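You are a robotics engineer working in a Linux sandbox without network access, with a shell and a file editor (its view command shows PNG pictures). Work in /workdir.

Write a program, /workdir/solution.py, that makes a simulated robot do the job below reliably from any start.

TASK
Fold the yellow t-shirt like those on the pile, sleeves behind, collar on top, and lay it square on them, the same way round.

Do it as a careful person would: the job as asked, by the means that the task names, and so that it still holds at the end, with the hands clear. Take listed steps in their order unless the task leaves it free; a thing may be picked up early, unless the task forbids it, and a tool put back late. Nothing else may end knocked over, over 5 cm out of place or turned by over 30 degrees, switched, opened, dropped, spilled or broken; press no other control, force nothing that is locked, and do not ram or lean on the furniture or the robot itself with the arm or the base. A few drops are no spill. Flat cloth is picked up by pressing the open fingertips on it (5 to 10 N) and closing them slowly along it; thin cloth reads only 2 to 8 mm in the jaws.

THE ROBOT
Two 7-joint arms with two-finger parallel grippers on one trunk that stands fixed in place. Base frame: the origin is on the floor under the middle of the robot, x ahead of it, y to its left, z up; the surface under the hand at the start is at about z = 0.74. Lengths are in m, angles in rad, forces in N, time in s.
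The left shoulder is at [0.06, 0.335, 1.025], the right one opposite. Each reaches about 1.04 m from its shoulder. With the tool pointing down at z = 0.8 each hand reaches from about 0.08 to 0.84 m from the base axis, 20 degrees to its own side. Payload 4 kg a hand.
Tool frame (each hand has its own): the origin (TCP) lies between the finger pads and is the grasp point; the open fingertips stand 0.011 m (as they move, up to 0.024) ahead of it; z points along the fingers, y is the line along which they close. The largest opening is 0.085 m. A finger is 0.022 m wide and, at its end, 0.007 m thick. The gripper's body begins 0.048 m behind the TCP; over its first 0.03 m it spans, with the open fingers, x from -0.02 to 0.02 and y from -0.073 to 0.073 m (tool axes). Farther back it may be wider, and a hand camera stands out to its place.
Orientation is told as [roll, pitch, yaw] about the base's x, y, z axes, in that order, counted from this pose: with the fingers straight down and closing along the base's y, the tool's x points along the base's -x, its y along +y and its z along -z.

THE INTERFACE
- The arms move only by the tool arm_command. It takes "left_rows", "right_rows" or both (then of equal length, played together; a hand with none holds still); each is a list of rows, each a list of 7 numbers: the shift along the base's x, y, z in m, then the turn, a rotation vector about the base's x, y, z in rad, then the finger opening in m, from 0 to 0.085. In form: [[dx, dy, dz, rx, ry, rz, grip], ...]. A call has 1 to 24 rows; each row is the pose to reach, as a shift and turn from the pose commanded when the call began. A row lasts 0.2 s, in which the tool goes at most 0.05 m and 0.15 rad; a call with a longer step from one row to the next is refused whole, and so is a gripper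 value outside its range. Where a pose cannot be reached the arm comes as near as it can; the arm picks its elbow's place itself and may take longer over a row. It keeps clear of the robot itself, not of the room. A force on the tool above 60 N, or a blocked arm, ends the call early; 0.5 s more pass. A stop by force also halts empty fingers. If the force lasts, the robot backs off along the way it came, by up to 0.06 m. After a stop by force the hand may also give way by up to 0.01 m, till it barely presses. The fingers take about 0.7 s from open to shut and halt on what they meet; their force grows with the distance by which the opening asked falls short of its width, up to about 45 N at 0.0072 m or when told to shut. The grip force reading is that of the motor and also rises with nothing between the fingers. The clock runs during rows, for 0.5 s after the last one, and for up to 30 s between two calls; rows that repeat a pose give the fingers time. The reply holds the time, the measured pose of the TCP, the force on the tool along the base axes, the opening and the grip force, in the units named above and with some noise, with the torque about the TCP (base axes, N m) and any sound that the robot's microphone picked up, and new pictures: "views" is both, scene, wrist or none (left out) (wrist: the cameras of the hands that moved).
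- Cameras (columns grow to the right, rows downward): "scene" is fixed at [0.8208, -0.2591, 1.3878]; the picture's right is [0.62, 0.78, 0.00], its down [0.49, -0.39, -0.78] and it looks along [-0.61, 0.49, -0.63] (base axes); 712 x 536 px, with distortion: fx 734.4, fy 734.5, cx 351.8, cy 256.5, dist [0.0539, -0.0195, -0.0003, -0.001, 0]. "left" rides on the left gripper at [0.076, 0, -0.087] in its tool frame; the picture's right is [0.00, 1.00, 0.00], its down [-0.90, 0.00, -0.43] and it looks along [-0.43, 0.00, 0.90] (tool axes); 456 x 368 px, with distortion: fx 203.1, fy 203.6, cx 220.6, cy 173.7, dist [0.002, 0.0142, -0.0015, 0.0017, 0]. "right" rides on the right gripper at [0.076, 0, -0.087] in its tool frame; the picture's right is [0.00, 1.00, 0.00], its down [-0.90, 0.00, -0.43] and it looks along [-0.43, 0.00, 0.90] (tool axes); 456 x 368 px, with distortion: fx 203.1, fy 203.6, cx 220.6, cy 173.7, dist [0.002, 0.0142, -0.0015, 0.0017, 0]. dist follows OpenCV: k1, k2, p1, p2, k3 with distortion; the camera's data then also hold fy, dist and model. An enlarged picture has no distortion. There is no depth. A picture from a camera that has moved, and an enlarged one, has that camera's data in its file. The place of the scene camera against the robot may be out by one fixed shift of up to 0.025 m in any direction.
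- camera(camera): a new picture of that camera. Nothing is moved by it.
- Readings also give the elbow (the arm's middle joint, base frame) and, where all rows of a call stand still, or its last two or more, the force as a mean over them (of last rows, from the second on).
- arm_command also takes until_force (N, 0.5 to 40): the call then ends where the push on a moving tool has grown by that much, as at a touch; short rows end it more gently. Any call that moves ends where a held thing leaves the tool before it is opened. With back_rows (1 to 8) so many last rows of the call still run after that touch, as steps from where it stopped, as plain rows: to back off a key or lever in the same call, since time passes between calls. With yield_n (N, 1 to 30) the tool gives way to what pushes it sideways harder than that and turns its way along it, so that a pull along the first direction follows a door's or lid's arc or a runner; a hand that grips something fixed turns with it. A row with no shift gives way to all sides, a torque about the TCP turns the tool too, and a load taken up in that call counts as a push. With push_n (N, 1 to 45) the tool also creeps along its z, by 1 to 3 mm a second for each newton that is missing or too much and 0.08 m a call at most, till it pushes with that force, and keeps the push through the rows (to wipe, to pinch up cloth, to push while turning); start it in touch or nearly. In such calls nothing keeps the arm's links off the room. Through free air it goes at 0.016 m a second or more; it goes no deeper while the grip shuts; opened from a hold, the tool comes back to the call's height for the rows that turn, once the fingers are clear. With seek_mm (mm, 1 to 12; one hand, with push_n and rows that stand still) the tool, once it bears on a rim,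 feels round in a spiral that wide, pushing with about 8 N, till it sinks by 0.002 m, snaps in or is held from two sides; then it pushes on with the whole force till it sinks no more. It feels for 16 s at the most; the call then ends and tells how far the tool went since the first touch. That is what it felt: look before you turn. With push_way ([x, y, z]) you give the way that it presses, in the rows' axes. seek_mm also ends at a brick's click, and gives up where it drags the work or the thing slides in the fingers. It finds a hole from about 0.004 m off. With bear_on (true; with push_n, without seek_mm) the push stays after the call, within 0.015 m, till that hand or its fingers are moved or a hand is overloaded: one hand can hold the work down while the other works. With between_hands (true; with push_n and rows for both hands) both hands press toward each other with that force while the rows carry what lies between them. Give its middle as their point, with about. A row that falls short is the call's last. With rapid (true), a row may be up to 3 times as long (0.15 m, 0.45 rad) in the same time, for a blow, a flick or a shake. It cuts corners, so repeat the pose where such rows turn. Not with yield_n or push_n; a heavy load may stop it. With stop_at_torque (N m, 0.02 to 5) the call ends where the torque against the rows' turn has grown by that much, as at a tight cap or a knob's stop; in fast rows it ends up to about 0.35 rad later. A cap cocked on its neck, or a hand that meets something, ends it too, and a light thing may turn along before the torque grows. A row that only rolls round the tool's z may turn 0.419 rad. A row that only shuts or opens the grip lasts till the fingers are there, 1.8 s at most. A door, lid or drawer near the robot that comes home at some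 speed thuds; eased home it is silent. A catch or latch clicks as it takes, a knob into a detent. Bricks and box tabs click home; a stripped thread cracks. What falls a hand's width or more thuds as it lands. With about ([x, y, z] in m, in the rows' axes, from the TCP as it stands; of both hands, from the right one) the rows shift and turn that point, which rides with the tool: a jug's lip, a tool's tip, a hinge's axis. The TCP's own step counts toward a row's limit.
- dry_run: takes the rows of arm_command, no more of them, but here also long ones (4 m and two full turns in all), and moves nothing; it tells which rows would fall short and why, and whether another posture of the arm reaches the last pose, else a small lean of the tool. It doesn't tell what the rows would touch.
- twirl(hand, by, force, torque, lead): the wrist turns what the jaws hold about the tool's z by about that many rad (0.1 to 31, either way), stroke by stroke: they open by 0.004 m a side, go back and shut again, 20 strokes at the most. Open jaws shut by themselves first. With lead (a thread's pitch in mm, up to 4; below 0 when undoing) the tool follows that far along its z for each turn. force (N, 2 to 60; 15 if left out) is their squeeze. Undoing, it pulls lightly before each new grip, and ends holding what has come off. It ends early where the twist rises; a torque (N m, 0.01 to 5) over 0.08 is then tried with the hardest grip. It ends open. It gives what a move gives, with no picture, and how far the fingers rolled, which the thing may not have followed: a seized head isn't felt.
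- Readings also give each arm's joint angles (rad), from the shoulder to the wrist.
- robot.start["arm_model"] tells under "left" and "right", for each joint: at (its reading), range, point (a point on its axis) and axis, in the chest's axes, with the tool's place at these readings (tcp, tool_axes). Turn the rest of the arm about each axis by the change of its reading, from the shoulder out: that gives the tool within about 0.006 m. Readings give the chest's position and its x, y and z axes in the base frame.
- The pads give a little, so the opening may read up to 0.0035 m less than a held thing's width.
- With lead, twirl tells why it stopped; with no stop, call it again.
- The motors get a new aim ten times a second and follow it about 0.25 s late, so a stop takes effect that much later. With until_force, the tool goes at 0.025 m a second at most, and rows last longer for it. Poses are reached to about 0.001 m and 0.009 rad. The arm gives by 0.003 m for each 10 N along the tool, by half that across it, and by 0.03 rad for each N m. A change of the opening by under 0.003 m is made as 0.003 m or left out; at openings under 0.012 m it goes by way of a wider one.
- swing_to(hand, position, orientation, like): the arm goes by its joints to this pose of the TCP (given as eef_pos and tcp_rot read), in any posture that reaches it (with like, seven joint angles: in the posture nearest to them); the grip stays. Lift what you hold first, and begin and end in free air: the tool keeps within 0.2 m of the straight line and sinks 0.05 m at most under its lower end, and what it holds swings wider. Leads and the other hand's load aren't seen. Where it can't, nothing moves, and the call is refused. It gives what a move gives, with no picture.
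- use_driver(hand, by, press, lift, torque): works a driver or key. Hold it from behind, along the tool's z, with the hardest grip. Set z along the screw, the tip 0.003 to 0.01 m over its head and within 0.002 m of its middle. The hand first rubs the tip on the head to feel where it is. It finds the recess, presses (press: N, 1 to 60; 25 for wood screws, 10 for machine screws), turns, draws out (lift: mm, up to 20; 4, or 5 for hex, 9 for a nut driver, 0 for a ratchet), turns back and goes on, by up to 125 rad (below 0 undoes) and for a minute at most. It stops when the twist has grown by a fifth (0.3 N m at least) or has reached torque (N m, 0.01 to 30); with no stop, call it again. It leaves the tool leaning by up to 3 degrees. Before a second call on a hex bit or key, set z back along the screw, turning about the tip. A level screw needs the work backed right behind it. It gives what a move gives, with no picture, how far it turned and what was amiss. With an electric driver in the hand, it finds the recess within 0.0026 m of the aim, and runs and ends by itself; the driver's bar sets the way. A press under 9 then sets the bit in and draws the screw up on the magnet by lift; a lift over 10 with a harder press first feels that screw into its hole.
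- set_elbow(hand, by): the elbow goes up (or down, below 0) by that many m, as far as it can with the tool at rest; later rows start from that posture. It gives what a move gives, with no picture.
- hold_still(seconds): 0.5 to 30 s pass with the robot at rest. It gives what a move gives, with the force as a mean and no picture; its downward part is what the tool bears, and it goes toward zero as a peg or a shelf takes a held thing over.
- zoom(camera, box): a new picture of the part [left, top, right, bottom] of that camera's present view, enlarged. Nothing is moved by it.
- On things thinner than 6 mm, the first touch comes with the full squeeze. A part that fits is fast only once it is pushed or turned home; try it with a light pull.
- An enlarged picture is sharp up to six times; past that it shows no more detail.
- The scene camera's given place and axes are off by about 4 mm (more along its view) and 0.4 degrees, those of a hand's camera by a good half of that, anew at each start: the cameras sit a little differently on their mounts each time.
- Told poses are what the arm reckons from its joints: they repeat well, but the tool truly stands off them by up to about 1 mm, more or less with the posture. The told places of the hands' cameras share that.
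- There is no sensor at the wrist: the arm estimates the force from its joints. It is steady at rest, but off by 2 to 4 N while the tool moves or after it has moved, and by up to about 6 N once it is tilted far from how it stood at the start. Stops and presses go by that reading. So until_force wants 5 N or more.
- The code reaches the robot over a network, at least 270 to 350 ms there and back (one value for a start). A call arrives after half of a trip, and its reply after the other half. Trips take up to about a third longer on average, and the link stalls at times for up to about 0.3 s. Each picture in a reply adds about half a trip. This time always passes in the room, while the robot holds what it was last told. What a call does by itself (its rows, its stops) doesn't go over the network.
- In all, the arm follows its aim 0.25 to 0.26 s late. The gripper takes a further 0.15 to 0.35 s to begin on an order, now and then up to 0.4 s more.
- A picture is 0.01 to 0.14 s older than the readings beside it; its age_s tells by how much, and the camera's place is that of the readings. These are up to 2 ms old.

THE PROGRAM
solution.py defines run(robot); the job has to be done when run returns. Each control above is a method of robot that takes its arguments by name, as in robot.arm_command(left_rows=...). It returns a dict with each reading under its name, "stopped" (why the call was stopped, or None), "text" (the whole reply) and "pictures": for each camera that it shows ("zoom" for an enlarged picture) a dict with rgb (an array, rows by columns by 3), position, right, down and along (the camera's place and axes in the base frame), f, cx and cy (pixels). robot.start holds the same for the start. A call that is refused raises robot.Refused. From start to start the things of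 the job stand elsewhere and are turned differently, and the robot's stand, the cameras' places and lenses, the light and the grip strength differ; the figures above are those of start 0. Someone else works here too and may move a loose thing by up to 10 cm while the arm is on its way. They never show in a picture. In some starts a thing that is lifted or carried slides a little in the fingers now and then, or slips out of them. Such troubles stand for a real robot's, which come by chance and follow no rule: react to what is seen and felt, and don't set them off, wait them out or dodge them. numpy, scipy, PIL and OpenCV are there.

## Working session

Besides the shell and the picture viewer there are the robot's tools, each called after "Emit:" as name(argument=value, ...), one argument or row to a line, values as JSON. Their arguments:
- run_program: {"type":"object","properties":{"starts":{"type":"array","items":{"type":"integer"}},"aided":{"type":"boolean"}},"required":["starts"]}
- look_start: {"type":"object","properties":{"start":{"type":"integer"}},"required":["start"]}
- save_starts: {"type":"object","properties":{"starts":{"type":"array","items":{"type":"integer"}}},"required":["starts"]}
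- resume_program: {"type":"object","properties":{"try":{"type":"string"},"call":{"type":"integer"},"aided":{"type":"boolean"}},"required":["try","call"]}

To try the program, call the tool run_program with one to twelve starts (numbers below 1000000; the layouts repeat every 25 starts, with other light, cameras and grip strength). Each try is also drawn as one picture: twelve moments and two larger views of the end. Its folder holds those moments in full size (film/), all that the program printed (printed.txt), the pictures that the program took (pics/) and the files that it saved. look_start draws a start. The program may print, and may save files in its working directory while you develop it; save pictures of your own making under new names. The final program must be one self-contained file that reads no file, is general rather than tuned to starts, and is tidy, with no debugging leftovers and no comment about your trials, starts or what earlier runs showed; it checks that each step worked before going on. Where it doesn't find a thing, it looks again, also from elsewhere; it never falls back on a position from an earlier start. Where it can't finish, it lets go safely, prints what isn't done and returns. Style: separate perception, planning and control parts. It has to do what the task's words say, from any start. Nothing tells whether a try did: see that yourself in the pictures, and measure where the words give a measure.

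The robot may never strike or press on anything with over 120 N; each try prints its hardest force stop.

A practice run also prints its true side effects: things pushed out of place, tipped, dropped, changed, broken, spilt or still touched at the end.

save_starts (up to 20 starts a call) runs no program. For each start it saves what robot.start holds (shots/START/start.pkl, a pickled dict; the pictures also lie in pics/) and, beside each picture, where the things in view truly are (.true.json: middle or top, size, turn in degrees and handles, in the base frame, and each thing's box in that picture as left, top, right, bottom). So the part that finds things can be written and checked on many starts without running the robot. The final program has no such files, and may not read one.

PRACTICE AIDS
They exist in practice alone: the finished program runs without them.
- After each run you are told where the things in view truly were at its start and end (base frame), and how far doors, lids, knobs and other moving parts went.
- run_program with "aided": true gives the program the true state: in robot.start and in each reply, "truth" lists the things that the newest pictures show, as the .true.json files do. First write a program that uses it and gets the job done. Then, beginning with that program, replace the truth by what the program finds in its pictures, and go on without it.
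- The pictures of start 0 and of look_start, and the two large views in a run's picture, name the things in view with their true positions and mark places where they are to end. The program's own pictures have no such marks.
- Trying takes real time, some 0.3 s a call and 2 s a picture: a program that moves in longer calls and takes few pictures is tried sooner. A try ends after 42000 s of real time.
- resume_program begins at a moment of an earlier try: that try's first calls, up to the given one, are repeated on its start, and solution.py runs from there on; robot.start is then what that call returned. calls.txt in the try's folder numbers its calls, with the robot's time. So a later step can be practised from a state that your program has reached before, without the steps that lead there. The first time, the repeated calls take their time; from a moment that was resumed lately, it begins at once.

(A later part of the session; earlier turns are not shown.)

Emit:
run_program(
  starts=[800,808,817,821,823,824,806,805,804,814,810,803],
  aided=true,
)

```text
start 800: the program ran to its end; ended at 312 s after 141 calls; force stops 0; side effects: none; picture: runs/025_start800/film.png
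truly, at the start (base frame, m): yellow t-shirt middle [0.563, 0.125, 0.775], its own corners (two of the hem, then the upper outer ends) [[0.49, 0.157, 0.742], [0.569, 0.148, 0.742], [0.546, 0.025, 0.741], [0.532, 0.213, 0.743]], the middle of its top edge [0.633, 0.044, 0.742], 18% lying open; folded yellow t-shirt middle [0.506, -0.405, 0.771], turned -67.0 degrees; folded yellow t-shirt middle [0.514, -0.395, 0.75], turned -69.0 degrees
truly, at the end (base frame, m): yellow t-shirt middle [0.631, -0.004, 0.745], its own corners (two of the hem, then the upper outer ends) [[0.802, 0.167, 0.749], [0.796, -0.158, 0.747], [0.502, -0.166, 0.741], [0.498, 0.195, 0.744]], the middle of its top edge [0.416, -0.004, 0.742], 81% lying open; folded yellow t-shirt middle [0.506, -0.405, 0.771], turned -67.0 degrees; folded yellow t-shirt middle [0.514, -0.395, 0.75], turned -69.0 degrees
Not done: the shirt is not spread out, as the tries are used up.

start 808: the program ran to its end; ended at 332 s after 158 calls; force stops 0; side effects: none; picture: runs/025_start808/film.png
truly, at the start (base frame, m): yellow t-shirt middle [0.43, 0.047, 0.775], its own corners (two of the hem, then the upper outer ends) [[0.356, 0.019, 0.742], [0.418, 0.067, 0.742], [0.486, -0.037, 0.741], [0.346, 0.088, 0.743]], the middle of its top edge [0.536, 0.037, 0.742], 18% lying open
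truly, at the end (base frame, m): yellow t-shirt middle [0.603, 0.001, 0.745], its own corners (two of the hem, then the upper outer ends) [[0.783, 0.155, 0.776], [0.778, -0.166, 0.762], [0.471, -0.217, 0.747], [0.48, 0.163, 0.743]], the middle of its top edge [0.387, 0.009, 0.742], 81% lying open; folded yellow t-shirt middle [0.386, -0.539, 0.771], turned -82.0 degrees; folded yellow t-shirt middle [0.398, -0.528, 0.75], turned -85.0 degrees
Attempt 1 failed: the shirt does not lie flat.
Not done: the shirt is not spread out, as the tries are used up.

start 817: the program ran to its end; ended at 277 s after 133 calls; force stops 0; side effects: none; picture: runs/025_start817/film.png
truly, at the start (base frame, m): yellow t-shirt middle [0.479, 0.072, 0.775], its own corners (two of the hem, then the upper outer ends) [[0.406, 0.104, 0.742], [0.484, 0.095, 0.742], [0.46, -0.028, 0.741], [0.447, 0.16, 0.743]], the middle of its top edge [0.548, -0.009, 0.742], 18% lying open
truly, at the end (base frame, m): yellow t-shirt middle [0.499, -0.484, 0.784], its own corners (two of the hem, then the upper outer ends) [[0.654, -0.419, 0.792], [0.721, -0.527, 0.79], [0.454, -0.488, 0.808], [0.438, -0.417, 0.769]], the middle of its top edge [0.36, -0.489, 0.742], 35% lying open
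fl -0.030 0.002; fl -0.028 0.004; packet 0.231 0.209 0.911 0.013 1.243 [0.059, -0.003]; laid [-0.03, 0.031] -6.0 0.08; packet 0.299 0.259 0.687 0.021 0.296 [0.096, -0.045]; fault it is not of the size of the pile;

start 821: the program ran to its end; ended at 336 s after 157 calls; force stops 0; side effects: none; picture: runs/025_start821/film.png
truly, at the start (base frame, m): yellow t-shirt middle [0.494, 0.033, 0.775], its own corners (two of the hem, then the upper outer ends) [[0.416, 0.052, 0.742], [0.495, 0.057, 0.742], [0.493, -0.068, 0.741], [0.447, 0.115, 0.743]], the middle of its top edge [0.577, -0.034, 0.742], 18% lying open
truly, at the end (base frame, m): yellow t-shirt middle [0.61, -0.003, 0.745], its own corners (two of the hem, then the upper outer ends) [[0.777, 0.162, 0.763], [0.79, -0.161, 0.768], [0.485, -0.154, 0.745], [0.477, 0.162, 0.744]], the middle of its top edge [0.393, -0.008, 0.742], 83% lying open; folded yellow t-shirt middle [0.387, -0.581, 0.771], turned -90.0 degrees; folded yellow t-shirt middle [0.396, -0.579, 0.75], turned -93.0 degrees
Attempt 1 failed: the shirt does not lie flat.
Not done: the shirt is not spread out, as the tries are used up.

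start 823: the program ran to its end; ended at 144 s after 66 calls; force stops 0; side effects: none; picture: runs/025_start823/film.png
truly, at the start (base frame, m): yellow t-shirt middle [0.516, -0.032, 0.775], its own corners (two of the hem, then the upper outer ends) [[0.44, -0.01, 0.742], [0.519, -0.008, 0.742], [0.512, -0.133, 0.741], [0.473, 0.051, 0.743]], the middle of its top edge [0.596, -0.103, 0.742], 18% lying open; folded yellow t-shirt middle [0.586, -0.534, 0.771], turned -62.0 degrees; folded yellow t-shirt middle [0.593, -0.525, 0.75], turned -64.0 degrees
truly, at the end (base frame, m): yellow t-shirt middle [0.578, -0.049, 0.747], its own corners (two of the hem, then the upper outer ends) [[0.829, 0.059, 0.752], [0.834, -0.165, 0.742], [0.469, -0.179, 0.741], [0.468, -0.04, 0.771]], the middle of its top edge [0.36, -0.014, 0.742], 65% lying open
fl -0.051 0.003; Attempt 1 failed: the left side is not folded straight.

start 824: the program ran to its end; ended at 314 s after 143 calls; force stops 0; side effects: none; picture: runs/025_start824/film.png
truly, at the start (base frame, m): yellow t-shirt middle [0.623, 0.055, 0.775], its own corners (two of the hem, then the upper outer ends) [[0.551, 0.089, 0.742], [0.629, 0.078, 0.742], [0.602, -0.044, 0.741], [0.594, 0.144, 0.743]], the middle of its top edge [0.69, -0.028, 0.742], 18% lying open
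truly, at the end (base frame, m): yellow t-shirt middle [0.692, 0.005, 0.745], its own corners (two of the hem, then the upper outer ends) [[0.859, 0.149, 0.747], [0.872, -0.152, 0.758], [0.547, -0.163, 0.741], [0.577, 0.172, 0.746]], the middle of its top edge [0.475, 0.016, 0.742], 81% lying open; folded yellow t-shirt middle [0.561, -0.511, 0.771], turned -88.0 degrees
Not done: the shirt is not spread out, as the tries are used up.

start 806: the program ran to its end; ended at 315 s after 148 calls; force stops 0; side effects: none; picture: runs/025_start806/film.png
truly, at the start (base frame, m): yellow t-shirt middle [0.621, -0.036, 0.775], its own corners (two of the hem, then the upper outer ends) [[0.55, 0.001, 0.742], [0.628, -0.013, 0.742], [0.597, -0.134, 0.741], [0.595, 0.054, 0.743]], the middle of its top edge [0.686, -0.12, 0.742], 18% lying open
truly, at the end (base frame, m): yellow t-shirt middle [0.672, -0.008, 0.745], its own corners (two of the hem, then the upper outer ends) [[0.854, 0.156, 0.779], [0.836, -0.153, 0.759], [0.576, -0.246, 0.75], [0.559, 0.233, 0.745]], the middle of its top edge [0.455, -0.014, 0.742], 84% lying open
Not done: the shirt is not spread out, as the tries are used up.

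start 805: the program ran to its end; ended at 314 s after 139 calls; force stops 0; side effects: none; picture: runs/025_start805/film.png
truly, at the start (base frame, m): yellow t-shirt middle [0.567, 0.45, 0.775], its own corners (two of the hem, then the upper outer ends) [[0.488, 0.458, 0.742], [0.565, 0.474, 0.742], [0.581, 0.35, 0.741], [0.51, 0.524, 0.743]], the middle of its top edge [0.659, 0.395, 0.742], 18% lying open; folded yellow t-shirt middle [0.679, -0.139, 0.771], turned -95.0 degrees; folded yellow t-shirt middle [0.688, -0.141, 0.75], turned -98.0 degrees
truly, at the end (base frame, m): yellow t-shirt middle [0.701, 0.249, 0.746], its own corners (two of the hem, then the upper outer ends) [[0.857, 0.397, 0.746], [0.868, 0.082, 0.746], [0.564, 0.078, 0.753], [0.577, 0.43, 0.751]], the middle of its top edge [0.485, 0.247, 0.742], 79% lying open
Not done: the shirt is not spread out, as the tries are used up.

start 804: the program ran to its end; ended at 285 s after 136 calls; force stops 0; side effects: tee pile was pushed out of place; picture: runs/025_start804/film.png
truly, at the start (base frame, m): yellow t-shirt middle [0.604, 0.136, 0.775], its own corners (two of the hem, then the upper outer ends) [[0.526, 0.153, 0.742], [0.604, 0.16, 0.742], [0.606, 0.035, 0.741], [0.555, 0.216, 0.743]], the middle of its top edge [0.688, 0.071, 0.742], 18% lying open; folded yellow t-shirt middle [0.676, -0.452, 0.771], turned -116.0 degrees; folded yellow t-shirt middle [0.686, -0.448, 0.75], turned -119.0 degrees
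truly, at the end (base frame, m): yellow t-shirt middle [0.563, -0.394, 0.797], its own corners (two of the hem, then the upper outer ends) [[0.699, -0.378, 0.79], [0.646, -0.466, 0.789], [0.529, -0.429, 0.791], [0.547, -0.428, 0.811]], the middle of its top edge [0.67, -0.43, 0.79], 26% lying open; folded yellow t-shirt middle [0.578, -0.388, 0.771], turned -112.0 degrees; folded yellow t-shirt middle [0.588, -0.385, 0.75], turned -115.0 degrees
fl -0.036 0.001; fl -0.022 0.001; packet 0.234 0.204 0.86 0.015 2.206 [0.06, -0.007]; laid [0.0, -0.005] 4.0 0.022; packet 0.225 0.213 0.859 0.019 2.224 [0.061, -0.005];

start 814: the program ran to its end; ended at 316 s after 150 calls; force stops 0; side effects: none; picture: runs/025_start814/film.png
truly, at the start (base frame, m): yellow t-shirt middle [0.45, 0.037, 0.775], its own corners (two of the hem, then the upper outer ends) [[0.375, 0.01, 0.742], [0.438, 0.058, 0.742], [0.506, -0.047, 0.741], [0.366, 0.08, 0.743]], the middle of its top edge [0.556, 0.028, 0.742], 18% lying open
truly, at the end (base frame, m): yellow t-shirt middle [0.327, -0.523, 0.778], its own corners (two of the hem, then the upper outer ends) [[0.475, -0.545, 0.792], [0.459, -0.702, 0.794], [0.253, -0.487, 0.789], [0.35, -0.477, 0.762]], the middle of its top edge [0.296, -0.373, 0.745], 35% lying open
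fl -0.032 0.001; fl -0.030 0.044; fl -0.030 0.007; packet 0.222 0.218 0.889 0.007 1.287 [0.053, -0.016]; laid [-0.003, 0.065] -3.0 0.149; packet 0.23 0.321 0.732 0.025 0.169 [0.049, -0.026]; fault it is not of the size of the pile;

start 810: the program ran to its end; ended at 336 s after 154 calls; force stops 0; side effects: none; picture: runs/025_start810/film.png
truly, at the start (base frame, m): yellow t-shirt middle [0.46, -0.139, 0.775], its own corners (two of the hem, then the upper outer ends) [[0.384, -0.115, 0.742], [0.463, -0.116, 0.742], [0.451, -0.24, 0.741], [0.42, -0.055, 0.743]], the middle of its top edge [0.537, -0.213, 0.742], 18% lying open; folded yellow t-shirt middle [0.412, -0.597, 0.771], turned -57.0 degrees; folded yellow t-shirt middle [0.417, -0.588, 0.75], turned -60.0 degrees
truly, at the end (base frame, m): yellow t-shirt middle [0.607, -0.041, 0.745], its own corners (two of the hem, then the upper outer ends) [[0.786, 0.119, 0.764], [0.775, -0.194, 0.768], [0.486, -0.197, 0.741], [0.504, 0.139, 0.749]], the middle of its top edge [0.39, -0.047, 0.742], 83% lying open; folded yellow t-shirt middle [0.412, -0.597, 0.771], turned -57.0 degrees; folded yellow t-shirt middle [0.417, -0.588, 0.75], turned -60.0 degrees
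Attempt 1 failed: the shirt does not lie flat.
Not done: the shirt is not spread out, as the tries are used up.

start 803: the program ran to its end; ended at 321 s after 137 calls; force stops 0; side effects: none; picture: runs/025_start803/film.png
truly, at the start (base frame, m): yellow t-shirt middle [0.526, -0.245, 0.775], its own corners (two of the hem, then the upper outer ends) [[0.449, -0.266, 0.742], [0.516, -0.224, 0.742], [0.574, -0.334, 0.741], [0.447, -0.196, 0.743]], the middle of its top edge [0.631, -0.265, 0.742], 18% lying open; folded yellow t-shirt middle [0.492, -0.828, 0.771], turned -99.0 degrees; folded yellow t-shirt middle [0.502, -0.833, 0.75], turned -101.0 degrees
truly, at the end (base frame, m): yellow t-shirt middle [0.628, -0.198, 0.745], its own corners (two of the hem, then the upper outer ends) [[0.797, -0.032, 0.752], [0.798, -0.363, 0.75], [0.493, -0.355, 0.743], [0.488, -0.017, 0.742]], the middle of its top edge [0.411, -0.2, 0.742], 81% lying open
Not done: the shirt is not spread out, as the tries are used up.
```

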